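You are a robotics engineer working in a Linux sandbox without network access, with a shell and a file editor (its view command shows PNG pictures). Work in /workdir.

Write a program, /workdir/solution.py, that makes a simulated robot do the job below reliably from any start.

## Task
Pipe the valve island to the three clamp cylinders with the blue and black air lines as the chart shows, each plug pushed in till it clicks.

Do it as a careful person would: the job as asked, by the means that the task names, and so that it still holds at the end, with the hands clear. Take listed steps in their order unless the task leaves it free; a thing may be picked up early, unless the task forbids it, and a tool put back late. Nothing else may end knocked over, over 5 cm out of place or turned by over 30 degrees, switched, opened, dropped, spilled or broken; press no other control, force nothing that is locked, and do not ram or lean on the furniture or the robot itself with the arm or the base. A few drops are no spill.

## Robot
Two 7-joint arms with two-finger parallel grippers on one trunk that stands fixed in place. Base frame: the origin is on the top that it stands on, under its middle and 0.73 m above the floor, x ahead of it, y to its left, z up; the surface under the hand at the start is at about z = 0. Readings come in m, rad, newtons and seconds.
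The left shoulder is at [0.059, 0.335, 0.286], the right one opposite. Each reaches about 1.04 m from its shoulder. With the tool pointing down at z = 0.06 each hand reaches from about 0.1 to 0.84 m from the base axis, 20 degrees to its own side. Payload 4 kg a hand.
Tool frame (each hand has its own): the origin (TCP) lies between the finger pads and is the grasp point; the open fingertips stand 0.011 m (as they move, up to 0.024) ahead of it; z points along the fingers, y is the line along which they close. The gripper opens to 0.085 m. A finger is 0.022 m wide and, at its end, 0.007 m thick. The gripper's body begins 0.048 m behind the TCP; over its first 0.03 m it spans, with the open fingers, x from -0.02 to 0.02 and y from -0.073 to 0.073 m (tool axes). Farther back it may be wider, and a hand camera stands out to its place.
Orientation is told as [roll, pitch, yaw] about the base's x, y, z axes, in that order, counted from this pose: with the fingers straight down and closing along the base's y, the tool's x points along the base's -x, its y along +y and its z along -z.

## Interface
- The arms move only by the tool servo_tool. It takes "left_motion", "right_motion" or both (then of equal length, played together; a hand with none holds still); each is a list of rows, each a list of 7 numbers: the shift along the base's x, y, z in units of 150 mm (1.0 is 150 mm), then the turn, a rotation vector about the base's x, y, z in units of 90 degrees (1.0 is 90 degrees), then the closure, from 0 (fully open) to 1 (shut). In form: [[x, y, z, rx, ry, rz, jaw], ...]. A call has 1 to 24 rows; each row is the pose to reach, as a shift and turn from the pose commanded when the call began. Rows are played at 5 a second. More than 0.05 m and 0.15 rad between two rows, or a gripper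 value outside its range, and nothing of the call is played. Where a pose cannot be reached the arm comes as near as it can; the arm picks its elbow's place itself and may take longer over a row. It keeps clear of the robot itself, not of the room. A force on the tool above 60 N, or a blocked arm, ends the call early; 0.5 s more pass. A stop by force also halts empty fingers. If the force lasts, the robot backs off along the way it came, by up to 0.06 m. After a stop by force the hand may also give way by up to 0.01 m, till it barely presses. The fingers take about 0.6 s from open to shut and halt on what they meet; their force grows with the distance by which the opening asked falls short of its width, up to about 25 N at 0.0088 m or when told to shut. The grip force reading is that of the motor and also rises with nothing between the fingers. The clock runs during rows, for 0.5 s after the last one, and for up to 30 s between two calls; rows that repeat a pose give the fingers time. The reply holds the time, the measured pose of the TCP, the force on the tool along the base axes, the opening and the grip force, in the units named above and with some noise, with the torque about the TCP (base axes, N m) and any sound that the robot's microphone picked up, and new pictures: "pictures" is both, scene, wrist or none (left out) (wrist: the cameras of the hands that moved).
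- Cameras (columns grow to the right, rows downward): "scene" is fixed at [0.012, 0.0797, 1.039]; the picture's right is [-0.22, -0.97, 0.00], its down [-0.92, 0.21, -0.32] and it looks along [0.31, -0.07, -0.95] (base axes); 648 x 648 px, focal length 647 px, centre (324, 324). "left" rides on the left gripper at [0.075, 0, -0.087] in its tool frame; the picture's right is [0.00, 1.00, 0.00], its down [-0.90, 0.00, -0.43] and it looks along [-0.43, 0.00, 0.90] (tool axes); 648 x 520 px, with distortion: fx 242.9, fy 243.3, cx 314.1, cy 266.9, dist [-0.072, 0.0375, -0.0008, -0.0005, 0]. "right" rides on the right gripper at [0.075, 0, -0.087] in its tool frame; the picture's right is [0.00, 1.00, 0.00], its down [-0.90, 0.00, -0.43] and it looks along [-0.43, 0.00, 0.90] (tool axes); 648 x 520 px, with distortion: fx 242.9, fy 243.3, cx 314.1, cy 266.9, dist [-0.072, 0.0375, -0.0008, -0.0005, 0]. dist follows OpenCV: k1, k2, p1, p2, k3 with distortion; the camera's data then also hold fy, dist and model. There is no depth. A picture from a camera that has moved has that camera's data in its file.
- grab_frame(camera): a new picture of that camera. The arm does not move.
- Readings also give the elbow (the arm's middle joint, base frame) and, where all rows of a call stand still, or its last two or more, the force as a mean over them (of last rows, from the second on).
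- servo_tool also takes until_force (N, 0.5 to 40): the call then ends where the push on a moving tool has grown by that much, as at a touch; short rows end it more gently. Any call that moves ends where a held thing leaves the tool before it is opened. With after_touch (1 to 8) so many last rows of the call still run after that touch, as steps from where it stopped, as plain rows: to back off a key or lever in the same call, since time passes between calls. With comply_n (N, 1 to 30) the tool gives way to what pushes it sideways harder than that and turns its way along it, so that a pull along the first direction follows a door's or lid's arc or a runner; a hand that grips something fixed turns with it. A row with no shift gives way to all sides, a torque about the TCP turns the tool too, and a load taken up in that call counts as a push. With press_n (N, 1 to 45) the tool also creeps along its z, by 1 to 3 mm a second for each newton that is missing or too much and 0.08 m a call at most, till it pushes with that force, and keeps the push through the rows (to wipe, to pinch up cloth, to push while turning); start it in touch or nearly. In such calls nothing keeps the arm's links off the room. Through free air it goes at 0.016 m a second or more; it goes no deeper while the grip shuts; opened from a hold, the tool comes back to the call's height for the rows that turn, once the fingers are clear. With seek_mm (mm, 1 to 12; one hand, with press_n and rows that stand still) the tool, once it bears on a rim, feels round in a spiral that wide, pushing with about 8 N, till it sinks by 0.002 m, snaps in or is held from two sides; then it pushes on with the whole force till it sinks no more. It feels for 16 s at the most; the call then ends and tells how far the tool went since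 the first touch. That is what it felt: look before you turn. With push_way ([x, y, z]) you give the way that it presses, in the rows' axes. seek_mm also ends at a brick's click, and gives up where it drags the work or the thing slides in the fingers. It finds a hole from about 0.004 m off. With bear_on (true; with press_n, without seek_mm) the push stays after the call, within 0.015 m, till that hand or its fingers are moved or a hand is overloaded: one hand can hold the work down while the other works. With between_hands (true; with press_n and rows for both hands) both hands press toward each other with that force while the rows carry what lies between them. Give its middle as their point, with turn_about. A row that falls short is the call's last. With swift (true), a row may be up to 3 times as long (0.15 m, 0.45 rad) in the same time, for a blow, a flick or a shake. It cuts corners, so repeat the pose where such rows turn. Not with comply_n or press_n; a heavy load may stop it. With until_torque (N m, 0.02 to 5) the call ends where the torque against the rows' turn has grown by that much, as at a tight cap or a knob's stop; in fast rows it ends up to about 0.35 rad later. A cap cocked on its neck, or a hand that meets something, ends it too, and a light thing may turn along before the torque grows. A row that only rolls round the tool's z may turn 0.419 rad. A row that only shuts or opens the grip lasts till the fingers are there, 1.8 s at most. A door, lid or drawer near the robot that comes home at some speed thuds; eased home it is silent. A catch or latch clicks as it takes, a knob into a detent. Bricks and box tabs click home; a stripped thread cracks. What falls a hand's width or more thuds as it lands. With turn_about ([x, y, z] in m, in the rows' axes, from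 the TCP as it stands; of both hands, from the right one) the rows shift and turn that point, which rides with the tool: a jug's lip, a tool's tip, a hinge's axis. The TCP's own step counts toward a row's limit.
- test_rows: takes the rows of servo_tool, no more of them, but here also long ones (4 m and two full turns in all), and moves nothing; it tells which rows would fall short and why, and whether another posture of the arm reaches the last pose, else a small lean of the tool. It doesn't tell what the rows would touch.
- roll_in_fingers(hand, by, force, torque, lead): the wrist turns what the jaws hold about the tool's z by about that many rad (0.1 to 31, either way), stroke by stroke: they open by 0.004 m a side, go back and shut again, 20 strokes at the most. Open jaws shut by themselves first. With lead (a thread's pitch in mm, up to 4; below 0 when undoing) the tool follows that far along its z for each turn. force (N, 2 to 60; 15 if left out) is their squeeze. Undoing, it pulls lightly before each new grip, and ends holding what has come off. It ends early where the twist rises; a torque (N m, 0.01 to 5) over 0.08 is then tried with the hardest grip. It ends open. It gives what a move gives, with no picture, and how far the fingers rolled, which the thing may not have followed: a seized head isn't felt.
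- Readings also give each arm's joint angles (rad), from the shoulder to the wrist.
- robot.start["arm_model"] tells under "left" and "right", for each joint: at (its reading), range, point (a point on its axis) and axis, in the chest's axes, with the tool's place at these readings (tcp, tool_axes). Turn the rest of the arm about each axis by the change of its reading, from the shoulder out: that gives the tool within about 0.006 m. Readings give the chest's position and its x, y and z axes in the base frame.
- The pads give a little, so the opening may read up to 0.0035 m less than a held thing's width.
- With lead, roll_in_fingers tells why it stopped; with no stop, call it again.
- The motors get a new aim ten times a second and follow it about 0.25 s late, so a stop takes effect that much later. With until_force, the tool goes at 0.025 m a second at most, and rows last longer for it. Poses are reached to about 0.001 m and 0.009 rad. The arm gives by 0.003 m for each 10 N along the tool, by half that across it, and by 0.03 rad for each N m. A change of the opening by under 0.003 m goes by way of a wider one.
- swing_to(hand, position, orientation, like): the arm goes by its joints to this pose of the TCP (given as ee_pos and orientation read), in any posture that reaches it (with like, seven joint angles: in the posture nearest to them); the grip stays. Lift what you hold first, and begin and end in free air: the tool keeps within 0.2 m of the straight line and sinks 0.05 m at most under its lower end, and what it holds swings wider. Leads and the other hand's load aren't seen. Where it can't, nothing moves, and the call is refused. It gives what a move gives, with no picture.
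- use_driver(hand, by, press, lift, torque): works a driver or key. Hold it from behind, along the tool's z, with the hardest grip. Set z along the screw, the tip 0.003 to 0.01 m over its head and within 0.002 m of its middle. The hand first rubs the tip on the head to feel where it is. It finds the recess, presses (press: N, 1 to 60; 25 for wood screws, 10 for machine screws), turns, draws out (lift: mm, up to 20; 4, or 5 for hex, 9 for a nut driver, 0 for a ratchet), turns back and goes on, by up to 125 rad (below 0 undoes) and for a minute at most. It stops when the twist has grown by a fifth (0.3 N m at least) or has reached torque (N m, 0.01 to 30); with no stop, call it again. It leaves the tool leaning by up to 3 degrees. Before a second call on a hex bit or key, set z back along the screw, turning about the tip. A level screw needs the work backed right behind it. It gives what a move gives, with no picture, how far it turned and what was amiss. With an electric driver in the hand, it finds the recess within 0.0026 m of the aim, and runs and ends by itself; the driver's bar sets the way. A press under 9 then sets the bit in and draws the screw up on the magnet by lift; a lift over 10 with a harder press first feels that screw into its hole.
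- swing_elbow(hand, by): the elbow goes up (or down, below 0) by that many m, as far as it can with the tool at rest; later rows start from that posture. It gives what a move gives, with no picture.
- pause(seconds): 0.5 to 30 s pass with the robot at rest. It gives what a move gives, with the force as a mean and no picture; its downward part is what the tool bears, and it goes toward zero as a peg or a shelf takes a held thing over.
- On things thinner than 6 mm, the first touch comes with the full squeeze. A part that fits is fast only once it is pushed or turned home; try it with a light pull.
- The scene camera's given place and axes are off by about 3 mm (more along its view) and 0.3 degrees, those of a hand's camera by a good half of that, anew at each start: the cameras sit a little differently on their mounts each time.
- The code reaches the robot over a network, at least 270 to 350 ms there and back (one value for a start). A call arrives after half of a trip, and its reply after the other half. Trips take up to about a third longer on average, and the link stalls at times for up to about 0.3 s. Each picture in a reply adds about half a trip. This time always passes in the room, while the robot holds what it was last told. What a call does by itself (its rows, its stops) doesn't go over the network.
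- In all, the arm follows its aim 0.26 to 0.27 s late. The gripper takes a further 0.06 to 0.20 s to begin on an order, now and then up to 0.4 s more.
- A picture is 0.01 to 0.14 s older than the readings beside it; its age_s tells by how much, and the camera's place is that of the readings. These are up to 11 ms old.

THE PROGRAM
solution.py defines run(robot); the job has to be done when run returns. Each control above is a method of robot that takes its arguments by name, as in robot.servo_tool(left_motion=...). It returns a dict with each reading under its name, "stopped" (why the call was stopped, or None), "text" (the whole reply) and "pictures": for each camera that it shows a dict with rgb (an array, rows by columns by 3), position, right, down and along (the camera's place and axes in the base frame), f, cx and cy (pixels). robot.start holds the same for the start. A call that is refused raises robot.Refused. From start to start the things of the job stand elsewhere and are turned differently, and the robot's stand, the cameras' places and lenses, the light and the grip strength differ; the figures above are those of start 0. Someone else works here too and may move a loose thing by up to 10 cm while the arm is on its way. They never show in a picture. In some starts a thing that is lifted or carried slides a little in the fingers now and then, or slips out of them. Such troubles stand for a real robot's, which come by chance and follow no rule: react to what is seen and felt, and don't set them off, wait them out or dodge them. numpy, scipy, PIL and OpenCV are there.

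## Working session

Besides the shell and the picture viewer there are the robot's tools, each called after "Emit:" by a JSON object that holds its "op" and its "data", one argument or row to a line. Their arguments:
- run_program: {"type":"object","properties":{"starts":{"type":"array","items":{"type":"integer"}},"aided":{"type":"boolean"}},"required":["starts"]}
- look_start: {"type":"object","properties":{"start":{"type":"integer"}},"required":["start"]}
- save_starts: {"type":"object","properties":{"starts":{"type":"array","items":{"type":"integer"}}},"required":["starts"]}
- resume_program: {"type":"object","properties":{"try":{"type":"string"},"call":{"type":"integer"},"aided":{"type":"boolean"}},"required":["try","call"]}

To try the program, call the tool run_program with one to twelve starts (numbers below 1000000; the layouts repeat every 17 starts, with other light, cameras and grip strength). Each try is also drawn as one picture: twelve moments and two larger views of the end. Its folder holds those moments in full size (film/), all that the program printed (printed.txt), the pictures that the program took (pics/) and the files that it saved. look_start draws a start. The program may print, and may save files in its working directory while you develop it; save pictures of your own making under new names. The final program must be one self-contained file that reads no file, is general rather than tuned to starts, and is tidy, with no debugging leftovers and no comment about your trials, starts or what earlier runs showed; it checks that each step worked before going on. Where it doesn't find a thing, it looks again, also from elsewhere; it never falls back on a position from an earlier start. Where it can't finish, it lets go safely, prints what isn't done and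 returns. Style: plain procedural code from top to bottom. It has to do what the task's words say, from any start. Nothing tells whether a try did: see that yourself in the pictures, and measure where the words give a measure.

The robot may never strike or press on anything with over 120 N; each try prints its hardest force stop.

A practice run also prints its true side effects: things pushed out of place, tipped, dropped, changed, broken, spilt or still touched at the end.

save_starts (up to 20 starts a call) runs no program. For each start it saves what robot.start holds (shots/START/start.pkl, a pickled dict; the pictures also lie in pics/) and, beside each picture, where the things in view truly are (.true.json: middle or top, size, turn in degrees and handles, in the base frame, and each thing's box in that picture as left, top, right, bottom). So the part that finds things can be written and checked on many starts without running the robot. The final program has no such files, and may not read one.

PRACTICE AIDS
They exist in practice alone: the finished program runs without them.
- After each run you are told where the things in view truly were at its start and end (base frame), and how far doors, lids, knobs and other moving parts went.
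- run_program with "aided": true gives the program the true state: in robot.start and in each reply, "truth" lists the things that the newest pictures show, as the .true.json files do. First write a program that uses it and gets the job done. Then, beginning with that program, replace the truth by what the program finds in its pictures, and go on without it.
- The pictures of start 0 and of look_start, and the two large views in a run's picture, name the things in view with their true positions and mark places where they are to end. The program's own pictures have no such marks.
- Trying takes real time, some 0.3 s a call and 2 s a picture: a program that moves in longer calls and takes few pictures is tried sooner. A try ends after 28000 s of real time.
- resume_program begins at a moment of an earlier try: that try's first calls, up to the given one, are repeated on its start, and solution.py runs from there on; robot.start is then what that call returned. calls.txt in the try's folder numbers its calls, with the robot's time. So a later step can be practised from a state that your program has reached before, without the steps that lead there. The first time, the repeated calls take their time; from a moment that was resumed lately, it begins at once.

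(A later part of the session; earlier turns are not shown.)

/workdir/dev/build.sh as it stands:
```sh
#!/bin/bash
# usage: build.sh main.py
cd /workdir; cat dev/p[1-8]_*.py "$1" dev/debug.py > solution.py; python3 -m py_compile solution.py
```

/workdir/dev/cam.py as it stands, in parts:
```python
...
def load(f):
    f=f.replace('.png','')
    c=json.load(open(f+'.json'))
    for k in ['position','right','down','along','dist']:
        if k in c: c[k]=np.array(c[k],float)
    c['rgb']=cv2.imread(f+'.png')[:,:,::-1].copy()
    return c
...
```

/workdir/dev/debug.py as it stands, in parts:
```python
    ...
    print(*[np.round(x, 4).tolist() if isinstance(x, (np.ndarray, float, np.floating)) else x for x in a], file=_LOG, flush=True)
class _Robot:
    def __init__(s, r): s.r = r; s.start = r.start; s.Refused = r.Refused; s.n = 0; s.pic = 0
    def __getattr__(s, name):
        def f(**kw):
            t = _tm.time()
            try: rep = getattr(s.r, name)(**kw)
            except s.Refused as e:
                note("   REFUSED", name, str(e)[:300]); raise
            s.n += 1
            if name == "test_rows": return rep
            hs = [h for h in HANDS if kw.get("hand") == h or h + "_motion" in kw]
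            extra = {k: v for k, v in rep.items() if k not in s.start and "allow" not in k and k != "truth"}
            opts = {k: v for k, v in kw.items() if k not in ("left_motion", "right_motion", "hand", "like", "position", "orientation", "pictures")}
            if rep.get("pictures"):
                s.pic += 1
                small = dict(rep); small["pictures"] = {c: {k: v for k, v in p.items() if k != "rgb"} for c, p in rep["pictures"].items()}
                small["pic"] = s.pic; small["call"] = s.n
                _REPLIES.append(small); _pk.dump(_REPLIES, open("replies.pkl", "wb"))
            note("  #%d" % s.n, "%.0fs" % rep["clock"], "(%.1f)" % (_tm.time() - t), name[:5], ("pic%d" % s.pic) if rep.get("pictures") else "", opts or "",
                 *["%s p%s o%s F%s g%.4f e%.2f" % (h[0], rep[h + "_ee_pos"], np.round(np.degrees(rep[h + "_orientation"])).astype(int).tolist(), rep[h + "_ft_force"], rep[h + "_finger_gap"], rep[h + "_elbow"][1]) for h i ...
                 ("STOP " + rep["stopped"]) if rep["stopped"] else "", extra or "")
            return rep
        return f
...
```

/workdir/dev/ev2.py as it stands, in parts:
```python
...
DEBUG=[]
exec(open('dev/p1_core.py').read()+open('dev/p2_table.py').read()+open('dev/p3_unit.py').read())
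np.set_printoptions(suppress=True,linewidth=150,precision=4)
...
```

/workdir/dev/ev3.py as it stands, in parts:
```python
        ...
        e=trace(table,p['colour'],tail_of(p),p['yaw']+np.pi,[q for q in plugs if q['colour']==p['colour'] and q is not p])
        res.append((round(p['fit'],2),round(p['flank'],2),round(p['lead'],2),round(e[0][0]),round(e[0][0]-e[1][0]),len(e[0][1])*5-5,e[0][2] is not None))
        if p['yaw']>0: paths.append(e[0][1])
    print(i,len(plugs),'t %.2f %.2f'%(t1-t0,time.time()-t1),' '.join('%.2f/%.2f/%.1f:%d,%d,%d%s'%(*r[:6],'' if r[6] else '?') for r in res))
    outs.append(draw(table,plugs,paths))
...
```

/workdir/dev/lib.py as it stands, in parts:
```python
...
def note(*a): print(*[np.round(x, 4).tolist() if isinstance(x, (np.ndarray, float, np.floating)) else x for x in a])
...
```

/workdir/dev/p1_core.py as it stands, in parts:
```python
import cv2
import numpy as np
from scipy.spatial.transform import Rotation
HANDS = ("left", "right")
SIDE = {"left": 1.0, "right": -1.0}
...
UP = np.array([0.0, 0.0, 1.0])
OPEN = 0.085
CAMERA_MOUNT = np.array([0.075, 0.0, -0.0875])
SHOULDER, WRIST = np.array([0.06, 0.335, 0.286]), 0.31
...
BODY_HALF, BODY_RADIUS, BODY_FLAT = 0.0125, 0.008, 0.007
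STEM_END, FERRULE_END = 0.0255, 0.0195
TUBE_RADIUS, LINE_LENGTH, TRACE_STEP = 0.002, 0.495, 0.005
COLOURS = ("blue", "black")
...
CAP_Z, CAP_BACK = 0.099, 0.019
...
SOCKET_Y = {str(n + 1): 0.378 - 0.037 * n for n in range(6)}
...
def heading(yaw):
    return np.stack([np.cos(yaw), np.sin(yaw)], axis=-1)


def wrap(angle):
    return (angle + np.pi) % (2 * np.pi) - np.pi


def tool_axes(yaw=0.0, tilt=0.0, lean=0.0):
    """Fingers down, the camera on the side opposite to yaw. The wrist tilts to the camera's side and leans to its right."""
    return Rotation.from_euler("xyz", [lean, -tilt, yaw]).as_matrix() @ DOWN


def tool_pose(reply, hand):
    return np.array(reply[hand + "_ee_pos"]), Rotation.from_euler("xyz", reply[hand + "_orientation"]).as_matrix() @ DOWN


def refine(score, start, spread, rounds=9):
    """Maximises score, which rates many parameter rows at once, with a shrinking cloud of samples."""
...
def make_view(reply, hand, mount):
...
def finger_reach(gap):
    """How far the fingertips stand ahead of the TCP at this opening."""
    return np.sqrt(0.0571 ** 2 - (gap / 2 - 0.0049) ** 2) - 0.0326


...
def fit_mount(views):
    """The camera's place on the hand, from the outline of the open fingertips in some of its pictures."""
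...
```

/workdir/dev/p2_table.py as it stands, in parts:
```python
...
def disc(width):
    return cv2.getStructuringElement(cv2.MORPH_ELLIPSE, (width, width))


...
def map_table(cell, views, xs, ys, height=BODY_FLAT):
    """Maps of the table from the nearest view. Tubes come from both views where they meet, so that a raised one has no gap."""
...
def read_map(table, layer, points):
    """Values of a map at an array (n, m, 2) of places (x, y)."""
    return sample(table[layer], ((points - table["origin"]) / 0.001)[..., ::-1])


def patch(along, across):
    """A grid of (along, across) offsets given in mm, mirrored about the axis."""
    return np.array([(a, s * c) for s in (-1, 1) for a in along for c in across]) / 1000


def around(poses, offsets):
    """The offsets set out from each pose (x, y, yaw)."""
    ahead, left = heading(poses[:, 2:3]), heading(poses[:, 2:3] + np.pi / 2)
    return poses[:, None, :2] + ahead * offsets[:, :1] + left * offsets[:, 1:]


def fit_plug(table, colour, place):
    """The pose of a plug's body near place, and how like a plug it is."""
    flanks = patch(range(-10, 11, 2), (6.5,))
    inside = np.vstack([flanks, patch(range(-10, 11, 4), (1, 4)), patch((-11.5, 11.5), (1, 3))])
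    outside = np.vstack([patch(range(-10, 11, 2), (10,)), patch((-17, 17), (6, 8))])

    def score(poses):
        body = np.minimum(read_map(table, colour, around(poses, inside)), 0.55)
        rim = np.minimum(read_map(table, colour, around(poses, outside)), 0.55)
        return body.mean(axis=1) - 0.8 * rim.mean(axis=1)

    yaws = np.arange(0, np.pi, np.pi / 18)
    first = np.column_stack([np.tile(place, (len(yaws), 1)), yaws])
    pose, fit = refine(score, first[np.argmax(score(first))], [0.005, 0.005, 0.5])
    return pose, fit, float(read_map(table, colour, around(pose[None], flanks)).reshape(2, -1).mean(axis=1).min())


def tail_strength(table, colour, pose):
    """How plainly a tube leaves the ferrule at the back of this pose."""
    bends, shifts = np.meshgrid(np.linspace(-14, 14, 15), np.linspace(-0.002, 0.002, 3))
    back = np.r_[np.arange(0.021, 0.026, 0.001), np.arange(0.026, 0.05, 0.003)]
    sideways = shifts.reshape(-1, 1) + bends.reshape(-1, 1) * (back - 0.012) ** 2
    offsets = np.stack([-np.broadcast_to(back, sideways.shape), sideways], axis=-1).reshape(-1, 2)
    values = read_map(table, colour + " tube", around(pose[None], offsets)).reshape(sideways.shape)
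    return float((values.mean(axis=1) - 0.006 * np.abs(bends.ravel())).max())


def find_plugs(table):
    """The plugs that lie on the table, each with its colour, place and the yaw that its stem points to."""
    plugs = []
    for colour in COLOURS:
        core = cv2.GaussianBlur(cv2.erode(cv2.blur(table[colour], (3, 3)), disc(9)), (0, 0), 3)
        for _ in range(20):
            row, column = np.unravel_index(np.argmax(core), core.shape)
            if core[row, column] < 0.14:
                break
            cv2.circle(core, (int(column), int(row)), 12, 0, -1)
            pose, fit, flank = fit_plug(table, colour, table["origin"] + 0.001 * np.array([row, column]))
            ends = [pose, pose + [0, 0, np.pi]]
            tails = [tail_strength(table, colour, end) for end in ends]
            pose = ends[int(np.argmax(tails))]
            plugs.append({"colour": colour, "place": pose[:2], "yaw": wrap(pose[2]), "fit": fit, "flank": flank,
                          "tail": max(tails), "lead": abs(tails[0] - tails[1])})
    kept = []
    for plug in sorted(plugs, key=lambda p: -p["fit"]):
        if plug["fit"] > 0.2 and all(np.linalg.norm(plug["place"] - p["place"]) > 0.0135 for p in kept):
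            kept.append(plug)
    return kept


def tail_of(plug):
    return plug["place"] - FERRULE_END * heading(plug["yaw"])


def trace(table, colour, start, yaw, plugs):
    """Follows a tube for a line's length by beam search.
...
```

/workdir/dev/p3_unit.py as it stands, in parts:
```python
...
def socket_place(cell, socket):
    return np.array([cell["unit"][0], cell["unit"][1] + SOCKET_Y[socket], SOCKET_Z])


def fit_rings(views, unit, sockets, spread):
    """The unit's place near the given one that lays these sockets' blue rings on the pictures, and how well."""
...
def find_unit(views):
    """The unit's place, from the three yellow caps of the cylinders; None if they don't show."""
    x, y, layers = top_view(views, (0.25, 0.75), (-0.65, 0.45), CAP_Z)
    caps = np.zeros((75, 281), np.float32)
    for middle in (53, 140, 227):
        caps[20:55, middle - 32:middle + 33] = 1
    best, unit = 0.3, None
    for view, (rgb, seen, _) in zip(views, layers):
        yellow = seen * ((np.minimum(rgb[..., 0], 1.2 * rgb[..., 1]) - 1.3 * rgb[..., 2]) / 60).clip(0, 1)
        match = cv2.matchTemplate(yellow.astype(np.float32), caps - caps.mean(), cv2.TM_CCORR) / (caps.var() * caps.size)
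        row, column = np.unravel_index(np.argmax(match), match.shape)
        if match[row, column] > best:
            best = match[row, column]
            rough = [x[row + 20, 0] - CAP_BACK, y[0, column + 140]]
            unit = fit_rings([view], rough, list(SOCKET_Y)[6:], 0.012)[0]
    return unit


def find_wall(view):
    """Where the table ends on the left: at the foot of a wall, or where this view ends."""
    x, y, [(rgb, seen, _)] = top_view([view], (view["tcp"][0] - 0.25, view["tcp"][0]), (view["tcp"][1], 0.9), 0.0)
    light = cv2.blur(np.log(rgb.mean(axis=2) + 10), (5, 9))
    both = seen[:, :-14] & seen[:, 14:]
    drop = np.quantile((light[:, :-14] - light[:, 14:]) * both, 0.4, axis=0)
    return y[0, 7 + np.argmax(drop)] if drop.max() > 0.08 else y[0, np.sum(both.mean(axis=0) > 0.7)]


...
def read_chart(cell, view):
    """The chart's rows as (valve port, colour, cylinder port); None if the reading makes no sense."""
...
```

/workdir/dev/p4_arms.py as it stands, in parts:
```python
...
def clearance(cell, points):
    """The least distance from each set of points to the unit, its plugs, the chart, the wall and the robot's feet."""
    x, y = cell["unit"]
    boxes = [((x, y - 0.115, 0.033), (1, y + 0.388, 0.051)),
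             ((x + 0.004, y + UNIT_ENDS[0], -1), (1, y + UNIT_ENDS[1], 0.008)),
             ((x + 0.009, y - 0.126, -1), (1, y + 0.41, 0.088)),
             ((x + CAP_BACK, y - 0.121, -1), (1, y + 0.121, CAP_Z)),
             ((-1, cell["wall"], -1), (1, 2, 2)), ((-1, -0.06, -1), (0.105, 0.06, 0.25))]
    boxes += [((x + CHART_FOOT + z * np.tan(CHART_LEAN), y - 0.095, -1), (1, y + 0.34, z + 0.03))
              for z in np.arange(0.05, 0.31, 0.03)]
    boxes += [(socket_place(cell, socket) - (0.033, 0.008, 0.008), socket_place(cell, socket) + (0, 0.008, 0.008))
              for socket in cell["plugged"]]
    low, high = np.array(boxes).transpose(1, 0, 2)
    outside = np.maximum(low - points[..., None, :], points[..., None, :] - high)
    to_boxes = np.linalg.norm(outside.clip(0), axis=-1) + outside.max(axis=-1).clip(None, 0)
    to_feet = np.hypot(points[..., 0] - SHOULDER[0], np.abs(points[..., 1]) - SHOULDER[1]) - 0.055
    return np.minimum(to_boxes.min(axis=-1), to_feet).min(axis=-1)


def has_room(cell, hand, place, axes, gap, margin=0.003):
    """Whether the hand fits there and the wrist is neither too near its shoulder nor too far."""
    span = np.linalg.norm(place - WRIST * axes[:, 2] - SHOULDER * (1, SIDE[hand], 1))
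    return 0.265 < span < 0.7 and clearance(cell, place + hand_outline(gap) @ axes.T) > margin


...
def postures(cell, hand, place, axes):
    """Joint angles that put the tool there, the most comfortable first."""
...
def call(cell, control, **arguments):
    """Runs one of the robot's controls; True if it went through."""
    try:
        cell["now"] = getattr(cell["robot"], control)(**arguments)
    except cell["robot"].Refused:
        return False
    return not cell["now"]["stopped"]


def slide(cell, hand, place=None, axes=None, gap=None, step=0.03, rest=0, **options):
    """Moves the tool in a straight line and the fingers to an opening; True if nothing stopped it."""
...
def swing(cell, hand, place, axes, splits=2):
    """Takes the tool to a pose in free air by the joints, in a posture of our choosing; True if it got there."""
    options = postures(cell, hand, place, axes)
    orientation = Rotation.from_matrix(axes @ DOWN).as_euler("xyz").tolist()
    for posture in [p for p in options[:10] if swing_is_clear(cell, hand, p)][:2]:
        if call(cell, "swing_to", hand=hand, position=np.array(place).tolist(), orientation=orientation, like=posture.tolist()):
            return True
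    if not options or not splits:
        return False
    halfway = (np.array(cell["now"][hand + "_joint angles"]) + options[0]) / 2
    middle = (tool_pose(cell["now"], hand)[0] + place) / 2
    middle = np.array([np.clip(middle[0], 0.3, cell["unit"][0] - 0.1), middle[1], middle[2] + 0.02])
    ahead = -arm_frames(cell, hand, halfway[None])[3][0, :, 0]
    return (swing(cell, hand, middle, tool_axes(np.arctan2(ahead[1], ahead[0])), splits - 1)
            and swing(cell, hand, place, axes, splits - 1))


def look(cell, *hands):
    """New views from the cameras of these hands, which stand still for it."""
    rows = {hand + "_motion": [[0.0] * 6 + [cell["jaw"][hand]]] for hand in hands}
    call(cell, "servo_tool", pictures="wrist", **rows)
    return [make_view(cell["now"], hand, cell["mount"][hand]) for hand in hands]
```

View /workdir/v/a.png

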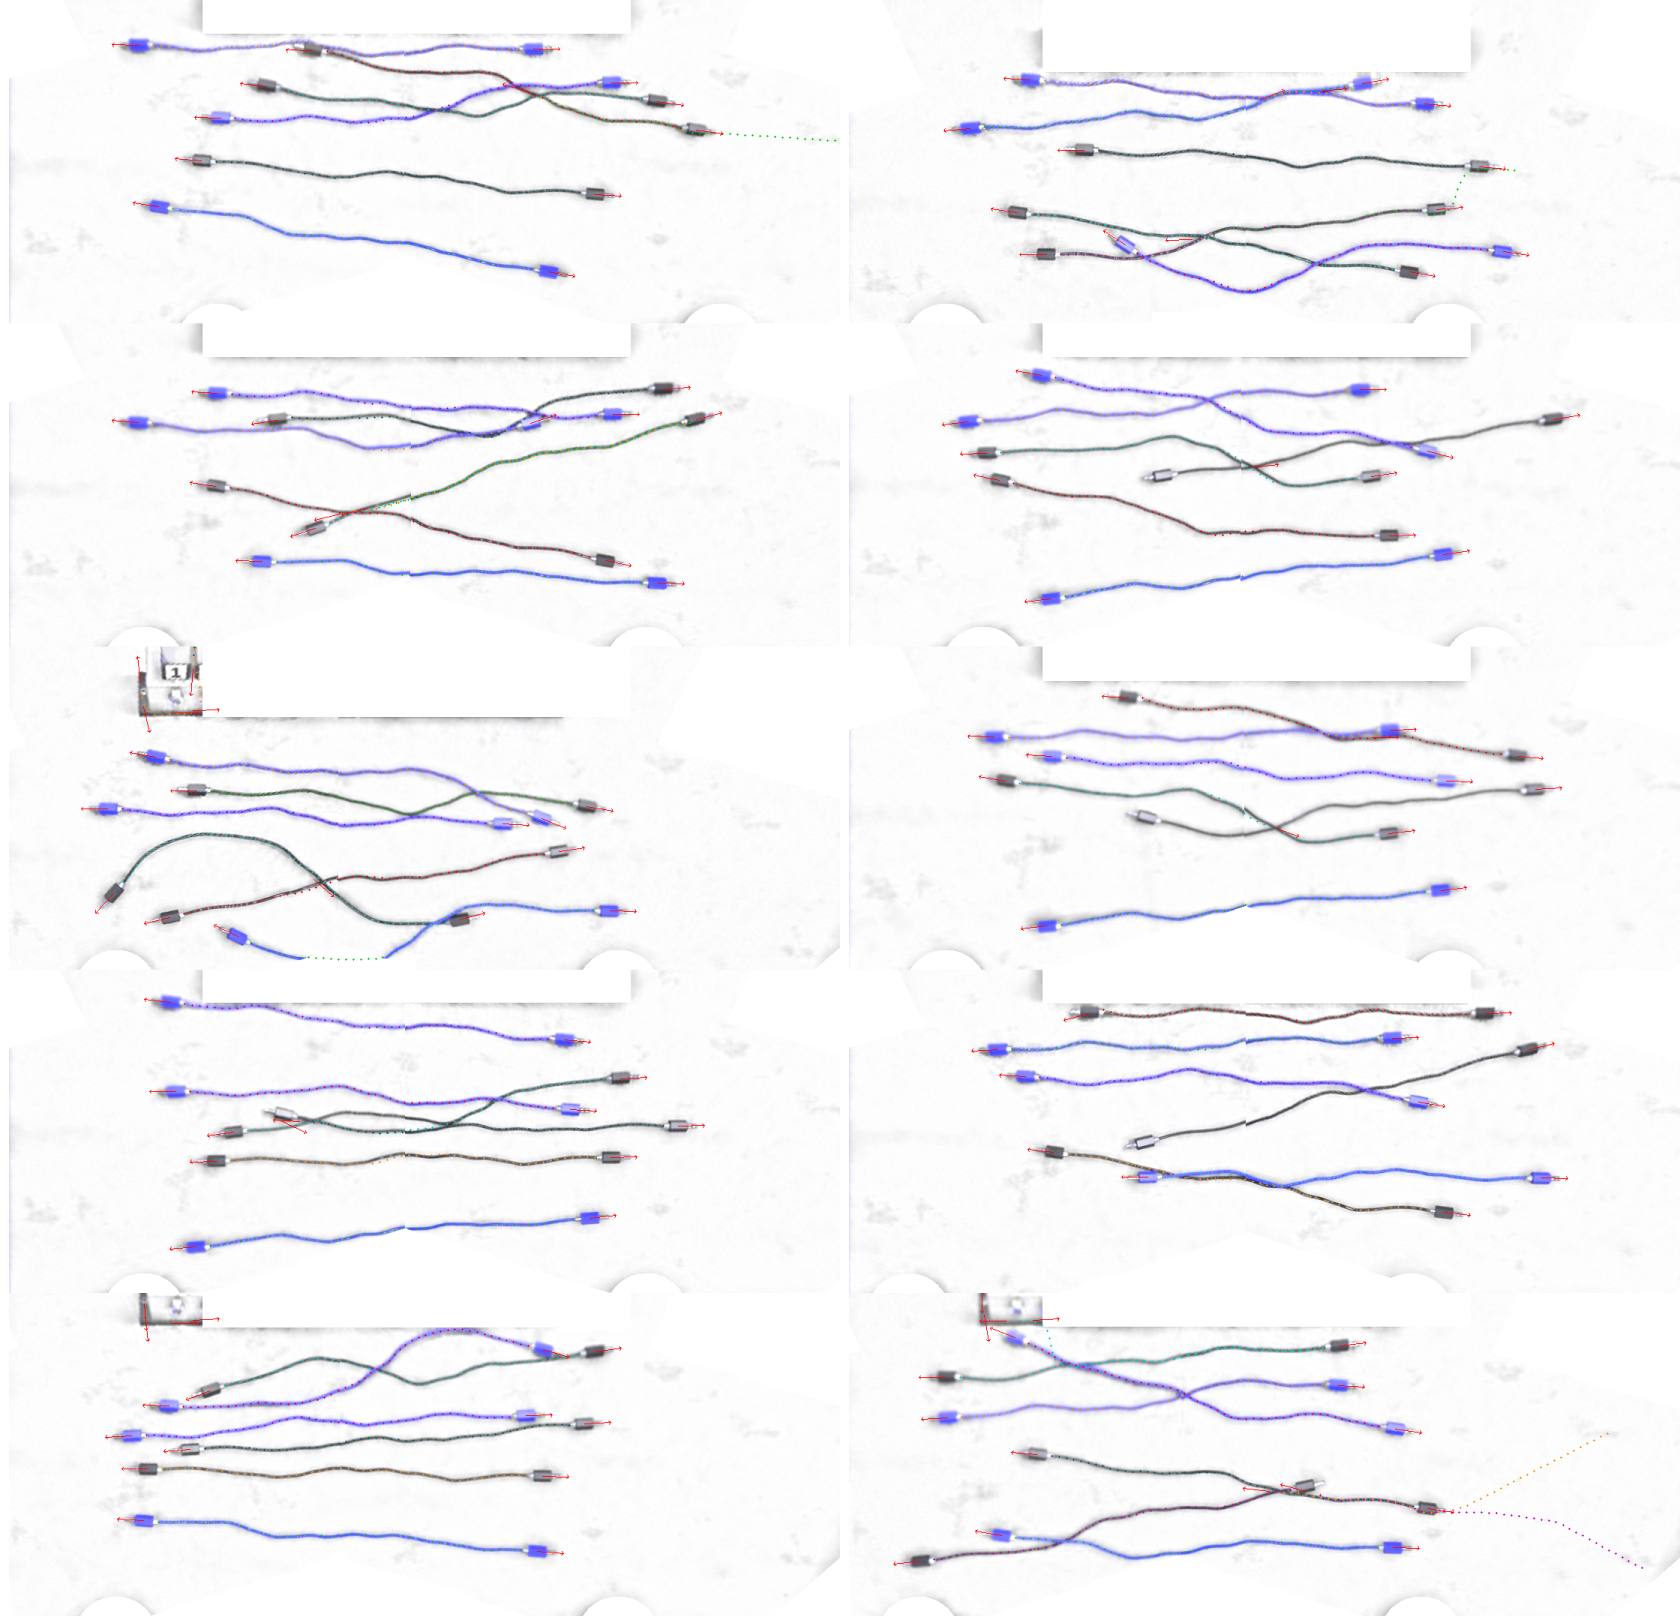

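```bash
cd /workdir; python3 - <<'E'
s=open('dev/p2_table.py').read()
a=s.index('def fit_plug'); b=s.index('def tail_strength')
s=s[:a]+'''def fit_plug(table, colour, place):
    """The pose of a plug's body near place, and how like a plug it is. Its top may glare, so its flanks count most."""
    parts = [(patch(range(-10, 11, 2), (5, 6.5)), 0.7, 0.3), (patch(range(-10, 11, 4), (1, 3)), 0.15, 0),
             (patch((-11.5, 11.5), (1, 3)), 0.15, 0), (patch(range(-10, 11, 2), (10,)), -0.5, 0),
             (patch((-17, 17), (6, 8)), -0.5, 0)]

    def score(poses):
        total = 0
        for offsets, weight, lopsided in parts:
            sides = np.minimum(read_map(table, colour, around(poses, offsets)), 0.55).reshape(len(poses), 2, -1).mean(axis=2)
            total = total + weight * sides.mean(axis=1) - lopsided * np.abs(sides[:, 0] - sides[:, 1])
        return total

    shifts = np.linspace(-0.006, 0.006, 5)
    first = np.stack(np.meshgrid(place[0] + shifts, place[1] + shifts, np.arange(0, np.pi, np.pi / 12)), axis=-1).reshape(-1, 3)
    return refine(score, first[np.argmax(score(first))], [0.004, 0.004, 0.3], 8)


'''+s[b:]
a=s.index('def find_plugs'); b=s.index('def tail_of')
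s=s[:a]+'''def find_plugs(table):
    """The plugs that lie on the table, each with its colour, place and the yaw that its stem points to.

    One with a tube at both ends is listed both ways round."""
    bodies = []
    for colour in COLOURS:
        solid = cv2.morphologyEx(cv2.blur(table[colour], (3, 3)), cv2.MORPH_CLOSE, disc(9))
        core = cv2.GaussianBlur(cv2.erode(solid, disc(11)), (0, 0), 3)
        for _ in range(40):
            row, column = np.unravel_index(np.argmax(core), core.shape)
            if core[row, column] < 0.11:
                break
            cv2.circle(core, (int(column), int(row)), 10, 0, -1)
            bodies.append((colour, *fit_plug(table, colour, table["origin"] + 0.001 * np.array([row, column]))))
    plugs = []
    for colour, pose, fit in sorted(bodies, key=lambda body: -body[2]):
        if fit > 0.2 and all(np.linalg.norm(pose[:2] - plug["place"]) > 0.0135 for plug in plugs):
            tails = {yaw: tail_strength(table, colour, np.r_[pose[:2], yaw]) for yaw in (wrap(pose[2]), wrap(pose[2] + np.pi))}
            plugs += [{"colour": colour, "place": pose[:2], "yaw": yaw, "fit": fit}
                      for yaw, tail in tails.items() if tail > max(tails.values()) - 0.3]
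    return plugs


'''+s[b:]
open('dev/p2_table.py','w').write(s)
s=open('dev/p3_unit.py').read()
a=s.index('    best, unit = 0.3, None'); b=s.index('def find_wall')
s=s[:a]+'''    fits = []
    for rgb, seen, _ in layers:
        yellow = seen * ((np.minimum(rgb[..., 0], 1.2 * rgb[..., 1]) - 1.3 * rgb[..., 2]) / 60).clip(0, 1)
        match = cv2.matchTemplate(yellow.astype(np.float32), caps - caps.mean(), cv2.TM_CCORR) / (caps.var() * caps.size)
        row, column = np.unravel_index(np.argmax(match), match.shape)
        if match[row, column] > 0.25:
            fits += [fit_rings(views, [x[row + 20, 0] - CAP_BACK, y[0, column + 140] + slip], list(SOCKET_Y), 0.012)
                     for slip in (-0.087, 0, 0.087)]
    unit, fit = max(fits, key=lambda found: found[1], default=(None, 0))
    note("unit fits", [round(f[1], 3) for f in fits])
    return unit if fit > 0.02 else None


'''+s[b:]
s=s.replace('''from the three yellow caps of the cylinders; None''','''from the cylinders' yellow caps and the sockets' rings; None''')
open('dev/p3_unit.py','w').write(s)
s=open('dev/ev3.py').read()
s=s.replace("round(p['flank'],2),round(p['lead'],2),","").replace("'%.2f/%.2f/%.1f:%d,%d,%d%s'%(*r[:6],'' if r[6] else '?')","'%.2f:%d,%d%s'%(*r[:3],'' if r[4] else '?')")
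open('dev/ev3.py','w').write(s)
E
python3 dev/ev3.py; python3 - <<'E'
exec(open('/workdir/dev/lib.py').read())
for i in range(17):
    st=pickle.load(open(f'shots/{i}/start.pkl','rb'))
    print(find_unit([make_view(st,h,CAMERA_MOUNT) for h in HANDS]),end=' ')
E
```

```text
unit fits [0.1, 0.062, 0.022, 0.071, 0.138, 0.068]
4 14 t 0.62 1.40 0.55:-4,9 0.52:-5,9 0.47:-12,9 0.47:-13,9 0.45:-7,9 0.43:-4,9 0.40:-5,9 0.36:-8,9 0.35:-5,9 0.35:-6,9 0.32:-4,8 0.30:-5,7 0.23:-57,66? 0.20:-19,3?
unit fits [0.043, 0.046, 0.037, 0.065, 0.135, 0.062]
8 17 t 0.60 1.72 0.52:-4,10 0.50:-7,8 0.49:-4,4 0.48:-7,9 0.46:-6,6 0.45:-4,10 0.43:-8,5 0.43:-6,9 0.42:-7,1 0.42:-6,1 0.33:-5,9 0.29:-5,9 0.27:-29,11? 0.26:-60,1 0.26:-36,15? 0.25:-12,5 0.24:-8,7
unit fits [0.051, 0.101, 0.054]
9 16 t 0.63 1.63 0.54:-5,9 0.51:-4,9 0.48:-5,9 0.46:-10,9 0.45:-8,9 0.44:-7,9 0.44:-6,2 0.40:-11,9 0.35:-5,9 0.35:-6,9 0.30:-11,10 0.25:-20,1? 0.25:-61,63? 0.23:-8,7 0.23:-87,90? 0.23:-10,9
unit fits [0.049, 0.106, 0.051]
10 13 t 0.56 1.27 0.54:-4,10 0.52:-5,9 0.47:-6,9 0.46:-7,9 0.45:-7,9 0.44:-4,9 0.39:-5,9 0.39:-8,9 0.39:-5,9 0.34:-7,9 0.31:-5,9 0.30:-8,9 0.27:-27,4?
unit fits [0.071, 0.08, 0.035, 0.027, 0.042, 0.105]
11 12 t 0.54 1.19 0.54:-27,9 0.51:-27,9 0.49:-6,9 0.48:-6,7 0.46:-5,9 0.42:-6,4 0.42:-6,4 0.35:-6,7 0.34:-5,9 0.32:-6,9 0.30:-6,9 0.28:-7,9
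unit fits [0.048, 0.106, 0.052]
12 13 t 0.60 1.28 0.52:-6,9 0.52:-7,9 0.44:-9,9 0.43:-9,9 0.37:-6,9 0.36:-5,9 0.34:-13,9 0.33:-5,9 0.32:-5,9 0.32:-12,8 0.25:-13,2 0.20:-67,58? 0.20:-39,27?
unit fits [0.119, 0.03, 0.028, 0.055, 0.119, 0.063]
13 17 t 0.58 1.77 0.54:-6,9 0.54:-6,9 0.48:-11,9 0.45:-11,9 0.44:-4,9 0.43:-4,9 0.43:-5,9 0.42:-6,8 0.38:-6,9 0.36:-6,9 0.33:-5,9 0.27:-44,34? 0.27:-50,33? 0.27:-44,20? 0.26:-6,9 0.26:-70,100? 0.20:-67,86?
unit fits [0.057, 0.053, 0.056, 0.061, 0.133, 0.066]
14 13 t 0.58 1.36 0.49:-4,9 0.49:-5,9 0.48:-5,7 0.46:-4,10 0.46:-9,9 0.45:-9,9 0.45:-5,8 0.45:-6,9 0.42:-6,8 0.37:-5,9 0.37:-6,9 0.31:-6,9 0.21:-70,58?
unit fits [0.038, 0.057, 0.126]
15 12 t 0.54 1.23 0.54:-4,9 0.54:-4,9 0.44:-4,10 0.43:-6,9 0.43:-6,10 0.42:-7,9 0.39:-5,10 0.38:-6,9 0.36:-6,9 0.35:-6,9 0.34:-4,10 0.32:-4,10
unit fits [0.035, 0.059, 0.114]
16 14 t 0.61 1.37 0.54:-5,9 0.50:-6,10 0.43:-4,9 0.43:-6,9 0.42:-6,10 0.40:-9,9 0.39:-7,9 0.37:-7,10 0.35:-6,8 0.34:-8,9 0.27:-7,9 0.27:-63,66? 0.25:-4,10 0.20:-76,76?
unit fits [0.042, 0.078, 0.043, 0.046, 0.078, 0.043]
[ 0.4769 -0.172 ] unit fits [0.043, 0.026, 0.016, 0.033, 0.066, 0.031]
[ 0.4734 -0.1739] unit fits [0.072, 0.039, 0.028, 0.029, 0.072, 0.039]
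[ 0.4751 -0.2225] unit fits [0.032, 0.03, 0.022]
[ 0.4763 -0.2122] unit fits [0.041, 0.043, 0.031, 0.037, 0.057, 0.036]
[ 0.475  -0.0753] unit fits [0.032, 0.018, 0.011, 0.032, 0.041, 0.027]
[ 0.4753 -0.1735] unit fits [0.022, 0.029, 0.024]
[ 0.4274 -0.1243] unit fits [0.025, 0.046, 0.019]
[ 0.4241 -0.1737] unit fits [0.034, 0.023, 0.029, 0.04, 0.078, 0.037]
[ 0.4261 -0.2231] unit fits [0.036, 0.02, 0.017, 0.041, 0.064, 0.042]
[ 0.476  -0.1753] unit fits [0.028, 0.053, 0.028, 0.028, 0.053, 0.029]
[ 0.4752 -0.174 ] unit fits [0.059, 0.014, 0.013, 0.028, 0.059, 0.033]
[ 0.4235 -0.1232] unit fits [0.025, 0.058, 0.026, 0.027, 0.058, 0.031]
[ 0.4726 -0.2242] unit fits [0.026, 0.059, 0.032, 0.026, 0.059, 0.033]
[ 0.4766 -0.1732] unit fits [0.019, 0.029, 0.024, 0.034, 0.062, 0.035]
[ 0.4754 -0.2733] unit fits [0.033, 0.061, 0.025, 0.032, 0.061, 0.027]
[ 0.475  -0.1219] unit fits [0.037, 0.022, 0.018, 0.035, 0.056, 0.026]
[ 0.4743 -0.1738] 
```

```bash
cd /workdir; python3 - <<'E'
s=open('dev/p3_unit.py').read()
a=s.index('    fits = []'); b=s.index('def find_wall')
s=s[:a]+'''    yellow = np.max([seen * ((np.minimum(rgb[..., 0], 1.2 * rgb[..., 1]) - 1.3 * rgb[..., 2]) / 60).clip(0, 1)
                     for rgb, seen, _ in layers], axis=0)
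    match = cv2.matchTemplate(yellow, caps - caps.mean(), cv2.TM_CCORR) / (caps.var() * caps.size)
    row, column = np.unravel_index(np.argmax(match), match.shape)
    if match[row, column] < 0.25:
        return None
    rated = []
    for slipped in np.clip([column - 87, column, column + 87], 0, match.shape[1] - 1):
        unit, fit = fit_rings(views, [x[row + 20, 0] - CAP_BACK, y[0, slipped + 140]], list(SOCKET_Y), 0.012)
        rated.append((fit + 0.08 * match[row, slipped], unit))
    note("unit fits", [round(float(f[0]), 3) for f in rated])
    return max(rated, key=lambda found: found[0])[1]


'''+s[b:]
open('dev/p3_unit.py','w').write(s)
s=open('dev/p4_arms.py').read()
s=s.replace('''((-1, -0.06, -1), (0.105, 0.06, 0.25))]''','''((-1, -0.06, -1), (0.105, 0.06, 0.08)), ((-1, -0.06, -1), (0.07, 0.1, 2))]''')
s=s.replace("0.265 < span","0.26 < span")
s=s.replace('''def look(cell, *hands):
    """New views from the cameras of these hands, which stand still for it."""
''','''def look(cell, hands, gap=None):
    """New views from the cameras of these hands, which stand still for it."""
    if gap is not None:
        cell["jaw"].update(dict.fromkeys(hands, 1 - gap / OPEN))
''')
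s=s.replace('''    return not cell["now"]["stopped"]
''','''    cell["popped"] |= heard(cell, "pop")
    return not cell["now"]["stopped"]


def heard(cell, sound):
    return sound in str(cell["now"].get("heard"))


def tcp_of(cell, hand):
    return tool_pose(cell["now"], hand)[0]
''')
s=s.replace('(tool_pose(cell["now"], hand)[0] + place)','(tcp_of(cell, hand) + place)')
open('dev/p4_arms.py','w').write(s)
E
cat > dev/p5_job.py <<'E'


def make_way(cell, hand, place):
    """Moves the other hand aside if it stands near this place."""
    other = HANDS[1 - HANDS.index(hand)]
    if SIDE[hand] * (place[1] - tcp_of(cell, other)[1]) < 0.22:
        aside = min(place[1] - 0.28 * SIDE[hand], cell["wall"] - 0.14)
        swing(cell, other, np.array([0.33, aside, 0.36]), tool_axes(0.9 * SIDE[other]))


def lookout(cell, hand, shift=0.0):
    """The pose from which a hand's camera sees its half of the table."""
    x, y = cell["unit"] + (-0.17, 0.15 + 0.21 * SIDE[hand]) + shift
    return np.array([x, y, 0.32]), tool_axes(0.14 * SIDE[hand])


def look_out(cell, shift=0.0):
    """Takes both hands to their lookouts, the one that stands aside last, and gives their views."""
    for hand in sorted(HANDS, key=lambda h: SIDE[h] * (tcp_of(cell, h)[1] - cell["unit"][1] - 0.15)):
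        place, axes = lookout(cell, hand, shift)
        if np.linalg.norm(tcp_of(cell, hand) - place) > 0.005 and not swing(cell, hand, place, axes):
            slide(cell, hand, tcp_of(cell, hand) + (0, 0, 0.06))
            swing(cell, hand, place, axes)
    return look(cell, HANDS, OPEN)


# ---------------------------------------------------------------- picking and placing

def grip_place(place, axes, height):
    """The TCP that puts a thing whose axis lies at this place and height between the pads, the tips just off the table."""
    rise = finger_reach(0.016) * -axes[2, 2] + 0.011 * abs(axes[2, 0]) + 0.001
    along = -0.016 * axes[2, 0]
    return np.r_[place, height] - axes @ (along, 0, (height - rise - along * axes[2, 0]) / axes[2, 2])


def can_grip(cell, hand, place, axes, gap):
    """Whether the hand may work at this place on the table: on its side of the cell, with room and in reach."""
    across = place[1] - cell["unit"][1]
    return ((across > -0.02 if hand == "left" else across < 0.28) and has_room(cell, hand, place, axes, gap)
            and has_room(cell, hand, place + HOVER * UP, axes, gap))


def plug_grip(plug):
    axes = tool_axes(plug["yaw"])
    return grip_place(plug["place"], axes, BODY_FLAT), axes


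def lower_and_shut(cell, hand, place, axes):
    """Goes down over a thing and shuts the fingers; gives their opening, or 0 if the way down was barred."""
    slide(cell, hand, place + 0.014 * UP, axes)
    slide(cell, hand, place, step=0.004, until_force=9)
    if tcp_of(cell, hand)[2] > place[2] + 0.0055:
        return 0
    slide(cell, hand, gap=0)
    return cell["now"][hand + "_finger_gap"]


def let_go(cell, hand):
    slide(cell, hand, gap=PLUG_OPENING + 0.002)
    slide(cell, hand, tcp_of(cell, hand) + 0.08 * UP)


def holds_plug(cell, hand):
    return 0.0125 < cell["now"][hand + "_finger_gap"] < 0.0185


def look_closely(cell, hand, plug):
    """The plug as seen from just above it; None if it isn't there."""
    x, y = plug["place"]
    table = map_table(cell, look(cell, [hand], PLUG_OPENING), (x - 0.08, x + 0.08), (y - 0.08, y + 0.08))
    near = [p for p in find_plugs(table) if p["colour"] == plug["colour"]
            and np.linalg.norm(p["place"] - plug["place"]) < 0.015 and abs(wrap(p["yaw"] - plug["yaw"])) < 0.7]
    note("close look", [(np.round((p["place"] - plug["place"]) * 1000, 1).tolist(), round(np.degrees(wrap(p["yaw"] - plug["yaw"]))), round(p["fit"], 2)) for p in near])
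    return near[0] if near else None


def pick_plug(cell, hand, plug):
    """Takes a plug from the table with its stem pointing away from the camera. Gives the pose of the grip, or None."""
    place, axes = plug_grip(plug)
    make_way(cell, hand, place)
    plug = swing(cell, hand, place + HOVER * UP, axes) and look_closely(cell, hand, plug)
    if not plug or not has_room(cell, hand, *plug_grip(plug), PLUG_OPENING, margin=0.001):
        return None
    place, axes = plug_grip(plug)
    if lower_and_shut(cell, hand, place, axes) and holds_plug(cell, hand):
        place = tcp_of(cell, hand)
        look(cell, [hand])  # DEBUG
        slide(cell, hand, place + 0.08 * UP)
        if holds_plug(cell, hand):
            return place, axes
    let_go(cell, hand)
    return None


def put_back(cell, hand, place, axes):
    if holds_plug(cell, hand) and swing(cell, hand, place + HOVER * UP, axes):
        slide(cell, hand, place + 0.003 * UP, step=0.01, until_force=9)
    let_go(cell, hand)


def pinch_points(cell, table, path):
    """Ways to pinch this tube, the best first, as (length of tube to the plug, hand, TCP, axes). The path starts at the plug."""
    ways = []
    for n in range(4, min(len(path) - 16, 75), 2):
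        along = path[n - 2] - path[n + 2]
        yaw = np.arctan2(along[1], along[0])
        beside = read_map(table, "dark", around(np.r_[path[n], yaw][None], patch(range(-12, 13, 3), (7, 10, 13, 16))))
        cost = 3 * abs(n * TRACE_STEP - 0.04) + 3 * beside.mean() + 0.5 * beside.max() + 0.4 * setbacks(cell, path[n], 0.02)
        for hand, flip, tilt in itertools.product(HANDS, (0, np.pi), (0, 0.25, -0.25, 0.5, -0.5)):
            turn = wrap(yaw + flip)
            axes = tool_axes(turn, tilt)
            place = grip_place(path[n], axes, TUBE_RADIUS)
            if SIDE[hand] * turn > 0 and can_grip(cell, hand, place, axes, TUBE_OPENING):
                far = 0.3 * np.linalg.norm(place - SHOULDER * (1, SIDE[hand], 1))
                ways.append((cost + 0.5 * abs(tilt) + far, n * TRACE_STEP, hand, place, axes))
    return [way[1:] for way in sorted(ways, key=lambda way: way[0])]


def drag_goal(cell, table, path, way, for_hand, anchor):
    """Where to take the pinched tube so that its plug trails to a clear spot that for_hand can grip."""
    length, hand, place, axes = way
    home = np.array([cell["unit"][0] - 0.115, np.clip(SIDE[for_hand] * (path[0, 1] - cell["unit"][1] - 0.15), 0.05, 0.3)])
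    home[1] = cell["unit"][1] + 0.15 + SIDE[for_hand] * home[1]
    held_yaw, goals = np.arctan2(-axes[1, 0], -axes[0, 0]), []
    for spot in itertools.product(np.arange(0.18, cell["unit"][0] - 0.05, 0.025), place[1] + np.arange(-0.3, 0.31, 0.03)):
        to_plug = path[0] - spot
        yaw, span = np.arctan2(to_plug[1], to_plug[0]), np.linalg.norm(to_plug)
        plug = {"place": spot + heading(yaw) * (min(length, span) + FERRULE_END), "yaw": yaw}
        turn = np.clip(wrap(2 * (yaw - held_yaw)) / 2, -0.6, 0.6)
        end = np.r_[spot, place[2]], Rotation.from_euler("z", turn).as_matrix() @ axes
        tethered = anchor is not None and np.linalg.norm(spot - anchor) > LINE_LENGTH - length - 0.02
        if tethered or np.linalg.norm(spot - place[:2]) < 0.04 or not can_grip(cell, hand, *end, TUBE_OPENING):
            continue
        cost = (np.linalg.norm(plug["place"] - home) + 0.2 * np.linalg.norm(spot - home) + 0.3 * clutter(table, plug)
                + 0.05 * abs(wrap(yaw - SIDE[for_hand] * np.pi / 2))
                + 0.2 * (not can_grip(cell, for_hand, *plug_grip(plug), PLUG_OPENING + 0.02)))
        goals.append((cost, end))
    return min(goals, key=lambda goal: goal[0])[1] if goals else None


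def drag_clear(cell, table, path, for_hand, anchor):
    """Pinches a tube and draws its plug to where it can be gripped. The path starts at the plug."""
    for way in pinch_points(cell, table, path)[:12]:
        _, hand, place, axes = way
        goal = drag_goal(cell, table, path, way, for_hand, anchor)
        if goal is None or not (postures(cell, hand, place, axes) and postures(cell, hand, *goal)):
            continue
        note("drag", hand, way[0], place, "to", goal[0])
        cell["setbacks"].append(place[:2])
        make_way(cell, hand, min(place, goal[0], key=lambda p: SIDE[hand] * p[1]))
        if not swing(cell, hand, place + HOVER * UP, axes):
            return False
        slide(cell, hand, gap=TUBE_OPENING)
        pinched = 0.001 < lower_and_shut(cell, hand, place, axes) < 0.0055
        if pinched:
            slide(cell, hand, place + 0.04 * UP)
            swing(cell, hand, goal[0] + 0.04 * UP, goal[1])
            slide(cell, hand, tcp_of(cell, hand) - 0.03 * UP)
        let_go(cell, hand)
        return pinched
    return False


# ---------------------------------------------------------------- plugging in

def pulls_taut(cell, hand, socket):
    """Whether the held plug is on the line that hangs from this socket: drawn away from it, that line gets taut."""
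    root = socket_place(cell, socket) - (2 * BODY_HALF + 0.008, 0, 0)
    away = np.array([-0.13, SIDE[hand], 0.1]) / np.linalg.norm([-0.13, 1, 0.1])
    axes = tool_axes(np.arctan2(away[1], away[0]))
    start = root + (LINE_LENGTH - 0.02) * away + 0.018 * UP
    if not swing(cell, hand, start, axes):
        return None
    slide(cell, hand, start + 0.06 * away, step=0.0025, until_force=2.5)
    reached = np.linalg.norm(tcp_of(cell, hand) - 0.018 * UP - root)
    note("taut", reached, bool(cell["now"]["stopped"]))
    taut = bool(cell["now"]["stopped"])
    slide(cell, hand, start)
    return taut


def line_up(cell, hand, place):
    """Brings the TCP to within a hair of this place across the sockets' axis."""
    for _ in range(3):
        if np.abs(tcp_of(cell, hand) - place)[1:].max() > 0.0007:
            slide(cell, hand, place)


def push_in(cell, hand, socket, hang):
    """Pushes the held plug, whose axis is hang below the TCP, into a socket till it clicks."""
    axes = tool_axes()
    before = socket_place(cell, socket) + (-STEM_END - 0.01, 0, hang)
    if not (swing(cell, hand, before + (-0.025, 0, 0.06), axes) and holds_plug(cell, hand)):
        return False
    slide(cell, hand, before, axes, step=0.02)
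    unit, fit = fit_rings(look(cell, [hand]), cell["unit"], [socket], 0.005)
    note("ring", (unit - cell["unit"]) * 1000, fit)
    if fit > 0.12:
        before[1] += unit[1] - cell["unit"][1]
    line_up(cell, hand, before)
    slide(cell, hand, tcp_of(cell, hand) + (0.034, 0, 0), step=0.002, until_force=18)
    note("depth", (tcp_of(cell, hand) - socket_place(cell, socket)) * 1000)
    if not heard(cell, "snap") and holds_plug(cell, hand):
        slide(cell, hand, press_n=18, seek_mm=5, push_way=[1, 0, 0])
        note("seek depth", (tcp_of(cell, hand) - socket_place(cell, socket)) * 1000)
    if heard(cell, "snap"):
        return True
    slide(cell, hand, before, step=0.01)
    slide(cell, hand, before + (-0.025, 0, 0.06))
    return False


def hand_for(socket):
    return "left" if socket.isdigit() else "right"


def setbacks(cell, place, radius=0.03):
    """How often something was tried in vain at this place."""
    return sum(np.linalg.norm(place - earlier) < radius for earlier in cell["setbacks"])


def clutter(table, plug):
    """How much lies where the fingers would go down beside this plug."""
    beside = read_map(table, "dark", around(np.r_[plug["place"], plug["yaw"]][None], patch(range(-12, 13, 3), (12, 15, 18))))
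    return float((beside - 0.15).clip(0).mean())


def fit_end(cell, table, socket, plug, path, anchor):
    """Plugs one end of a line into a socket, or moves it to where it can be gripped. The path starts at that end."""
    hand = hand_for(socket)
    if plug is None or setbacks(cell, plug["place"]) > 1 or not can_grip(cell, hand, *plug_grip(plug), PLUG_OPENING):
        return drag_clear(cell, table, path, hand, anchor and socket_place(cell, anchor)[:2] - (0.033, 0))
    grip = pick_plug(cell, hand, plug)
    if grip and anchor and pulls_taut(cell, hand, anchor) is False and holds_plug(cell, hand):
        cell["strangers"].append((anchor, plug["place"]))
    elif grip and push_in(cell, hand, socket, grip[0][2] - BODY_FLAT):
        cell["plugged"].add(socket)
        let_go(cell, hand)
        return True
    else:
        cell["setbacks"].append(plug["place"])
    if grip:
        put_back(cell, hand, *grip)
    return False


# ---------------------------------------------------------------- what to do next

def on_table_map(view, point):
    """Where a raised point shows on this view's map of the table."""
    ray = point - view["position"]
    return (view["position"] + ray * (BODY_FLAT - view["position"][2]) / ray[2])[:2]


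def second_end(cell, views, table, plugs, colour, anchor, socket):
    """The loose end of the line that hangs from anchor, as fit_end takes it."""
    root = on_table_map(views[HANDS.index(hand_for(anchor))], socket_place(cell, anchor) - (0.036, 0, 0))
    plugs = [plug for plug in plugs if plug["colour"] == colour]
    ends = []
    for score, path, plug in trace(table, colour, root, np.pi, plugs):
        place = path[-1] if plug is None else plug["place"]
        strange = sum(a == anchor and np.linalg.norm(place - earlier) < 0.03 for a, earlier in cell["strangers"])
        ends.append((score - 40 * strange - 2 * setbacks(cell, place), plug, path[::-1]))
    ends.sort(key=lambda end: -end[0])
    note("second end", anchor, socket, [(round(e[0]), len(e[2]) * 5, e[1] and np.round(e[1]["place"], 3).tolist()) for e in ends[:3]])
    return socket, ends[0][1], ends[0][2], anchor


def first_end(cell, table, plugs, rows):
    """The best end to begin a new line with, as fit_end takes it: lines near the unit first, before others hang over them."""
    options = []
    for plug in plugs:
        row = next((row for row in rows if row[1] == plug["colour"]), None)
        if row is None:
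            continue
        others = [other for other in plugs if other["colour"] == plug["colour"] and other is not plug]
        score, path, _ = trace(table, plug["colour"], tail_of(plug), plug["yaw"] + np.pi, others)[0]
        socket = row[0] if plug["place"][1] > path[-1, 1] else row[2]
        ready = can_grip(cell, hand_for(socket), *plug_grip(plug), PLUG_OPENING)
        cost = (-6 * path[:, 0].mean() + 0.7 * (not ready) + 0.6 * setbacks(cell, plug["place"]) + 3 * clutter(table, plug)
                + 0.05 * max(0, -score - 15) + 8 * max(0, 0.3 - plug["fit"]))
        options.append((cost, (socket, plug, path, None), score))
    options.sort(key=lambda option: option[0])
    note("first end", [(round(float(o[0]), 2), o[1][0], np.round(o[1][1]["place"], 3).tolist(), round(o[1][1]["fit"], 2), round(o[2])) for o in options[:3]])
    return options[0][1] if options else None


def next_end(cell, views):
    """Maps the table and picks the end to work on: that of a half-fitted line, or else one of a new line."""
    x, y = cell["unit"]
    table = map_table(cell, views, (0.07, x + 0.1), (y - 0.5, cell["wall"]))
    seated = [on_table_map(views[HANDS.index(hand_for(s))], socket_place(cell, s) - (0.02, 0, 0)) for s in cell["plugged"]]
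    plugs = [plug for plug in find_plugs(table) if all(np.linalg.norm(plug["place"] - place) > 0.018 for place in seated)]
    for valve, colour, cylinder in cell["chart"]:
        for anchor, socket in ((valve, cylinder), (cylinder, valve)):
            if anchor in cell["plugged"] and socket not in cell["plugged"]:
                return table, plugs, second_end(cell, views, table, plugs, colour, anchor, socket)
    return table, plugs, first_end(cell, table, plugs, [row for row in cell["chart"][::-1] if row[0] not in cell["plugged"]])


def get_bearings(cell):
    """Finds the wall and the unit, checks the cameras' mounts and reads the chart; True if all that worked."""
    seen = [[make_view(cell["now"], hand, CAMERA_MOUNT) for hand in HANDS]]
    cell["wall"], cell["unit"] = find_wall(seen[0][0]), find_unit(seen[0])
    x, y = cell["unit"]
    swing(cell, "left", *lookout(cell, "left"))
    swing(cell, "right", np.array([x - 0.04, y + 0.02, 0.36]), tool_axes(0, 0.6))
    seen.append(look(cell, HANDS))
    seen.append(look_out(cell))
    for hand, views in zip(HANDS, zip(*seen)):
        cell["mount"][hand] = fit_mount(views)
    views = [make_view(cell["now"], hand, cell["mount"][hand]) for hand in HANDS]
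    cell["unit"] = find_unit(views)
    cell["chart"] = read_chart(cell, seen[1][1])
    note("bearings", cell["unit"], cell["wall"], cell["chart"] is not None, [np.round((cell["mount"][h] - CAMERA_MOUNT) * 1000, 1).tolist() for h in HANDS])
    return cell["chart"] is not None
E
cat > dev/main.py <<'E'


def run(robot):
    cell = {"robot": robot, "now": robot.start, "arms": robot.start["arm_model"], "jaw": dict.fromkeys(HANDS, 0.0),
            "mount": dict.fromkeys(HANDS, CAMERA_MOUNT), "plugged": set(), "popped": False, "setbacks": [], "strangers": []}
    if not get_bearings(cell):
        return
    for n in range(30):
        views = look_out(cell)
        table, plugs, end = next_end(cell, views)
        show(n, cell, table, plugs, end)
        if len(cell["plugged"]) == 12 or cell["popped"]:
            break
        if end:
            note("=== round", n, "socket", end[0], "result", fit_end(cell, table, *end))
    print("plugged", len(cell["plugged"]), "rounds", n, "popped", cell["popped"])
E
python3 - <<'E'
s=open('dev/p1_core.py').read()
s=s.replace("import cv2\n","import itertools\n\nimport cv2\n")
s=s.replace("OPEN = 0.085\n","OPEN, PLUG_OPENING, TUBE_OPENING, HOVER = 0.085, 0.024, 0.018, 0.055\n")
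open('dev/p1_core.py','w').write(s)
s=open('dev/debug.py').read()
s=s.replace('''class _Robot:''','''def show(n, cell, table, plugs, end):
    im = np.dstack([255 - 255 * table["black"], 255 - 255 * table["dark"], 255 - 255 * table["dark"]]).clip(0, 255).astype(np.uint8)
    f = lambda q: tuple((((q - table["origin"]) / 0.001 + .5))[::-1].astype(int).tolist())
    for p in plugs: cv2.arrowedLine(im, f(p["place"]), f(p["place"] + 0.035 * heading(p["yaw"])), (0, 0, 255), 1)
    if end:
        for q in end[2][::2]: cv2.circle(im, f(q), 2, (0, 200, 0), -1)
        cv2.circle(im, f(end[2][0]), 25, (0, 200, 0), 1)
    im = np.ascontiguousarray(im[::-1, ::-1])
    cv2.putText(im, "%d %s" % (n, end and end[0]), (5, 25), 0, 0.8, (0, 0, 0), 2)
    cv2.imwrite("map%02d.png" % n, im)
    _pk.dump({k: v for k, v in cell.items() if k not in ("robot", "now")} | {"call": cell["robot"].n, "pic": cell["robot"].pic}, open("cell%02d.pkl" % n, "wb"))
class _Robot:''')
s=s.replace('if k not in s.start and "allow" not in k and k != "truth"}','if k not in s.start and "allow" not in k and k != "truth" and "mean force" not in k}')
s=s.replace('("STOP " + rep["stopped"])','("STOP " + rep["stopped"].replace("the force on the tool changed by as much as was asked", "FORCE").replace("stopped in ", "")[:110])')
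open('dev/debug.py','w').write(s)
E
python3 - <<'E'
exec(open('/workdir/dev/lib.py').read())
note=lambda *a:None
print([find_unit([make_view(pickle.load(open(f'shots/{i}/start.pkl','rb')),h,CAMERA_MOUNT) for h in HANDS]).round(3).tolist() for i in range(17)])
E
dev/build.sh dev/main.py
```

```text
[[0.477, -0.172], [0.473, -0.174], [0.475, -0.222], [0.474, -0.127], [0.475, -0.075], [0.475, -0.173], [0.427, -0.124], [0.424, -0.174], [0.426, -0.223], [0.476, -0.175], [0.475, -0.174], [0.423, -0.123], [0.473, -0.224], [0.477, -0.173], [0.475, -0.273], [0.475, -0.122], [0.474, -0.174]]
```

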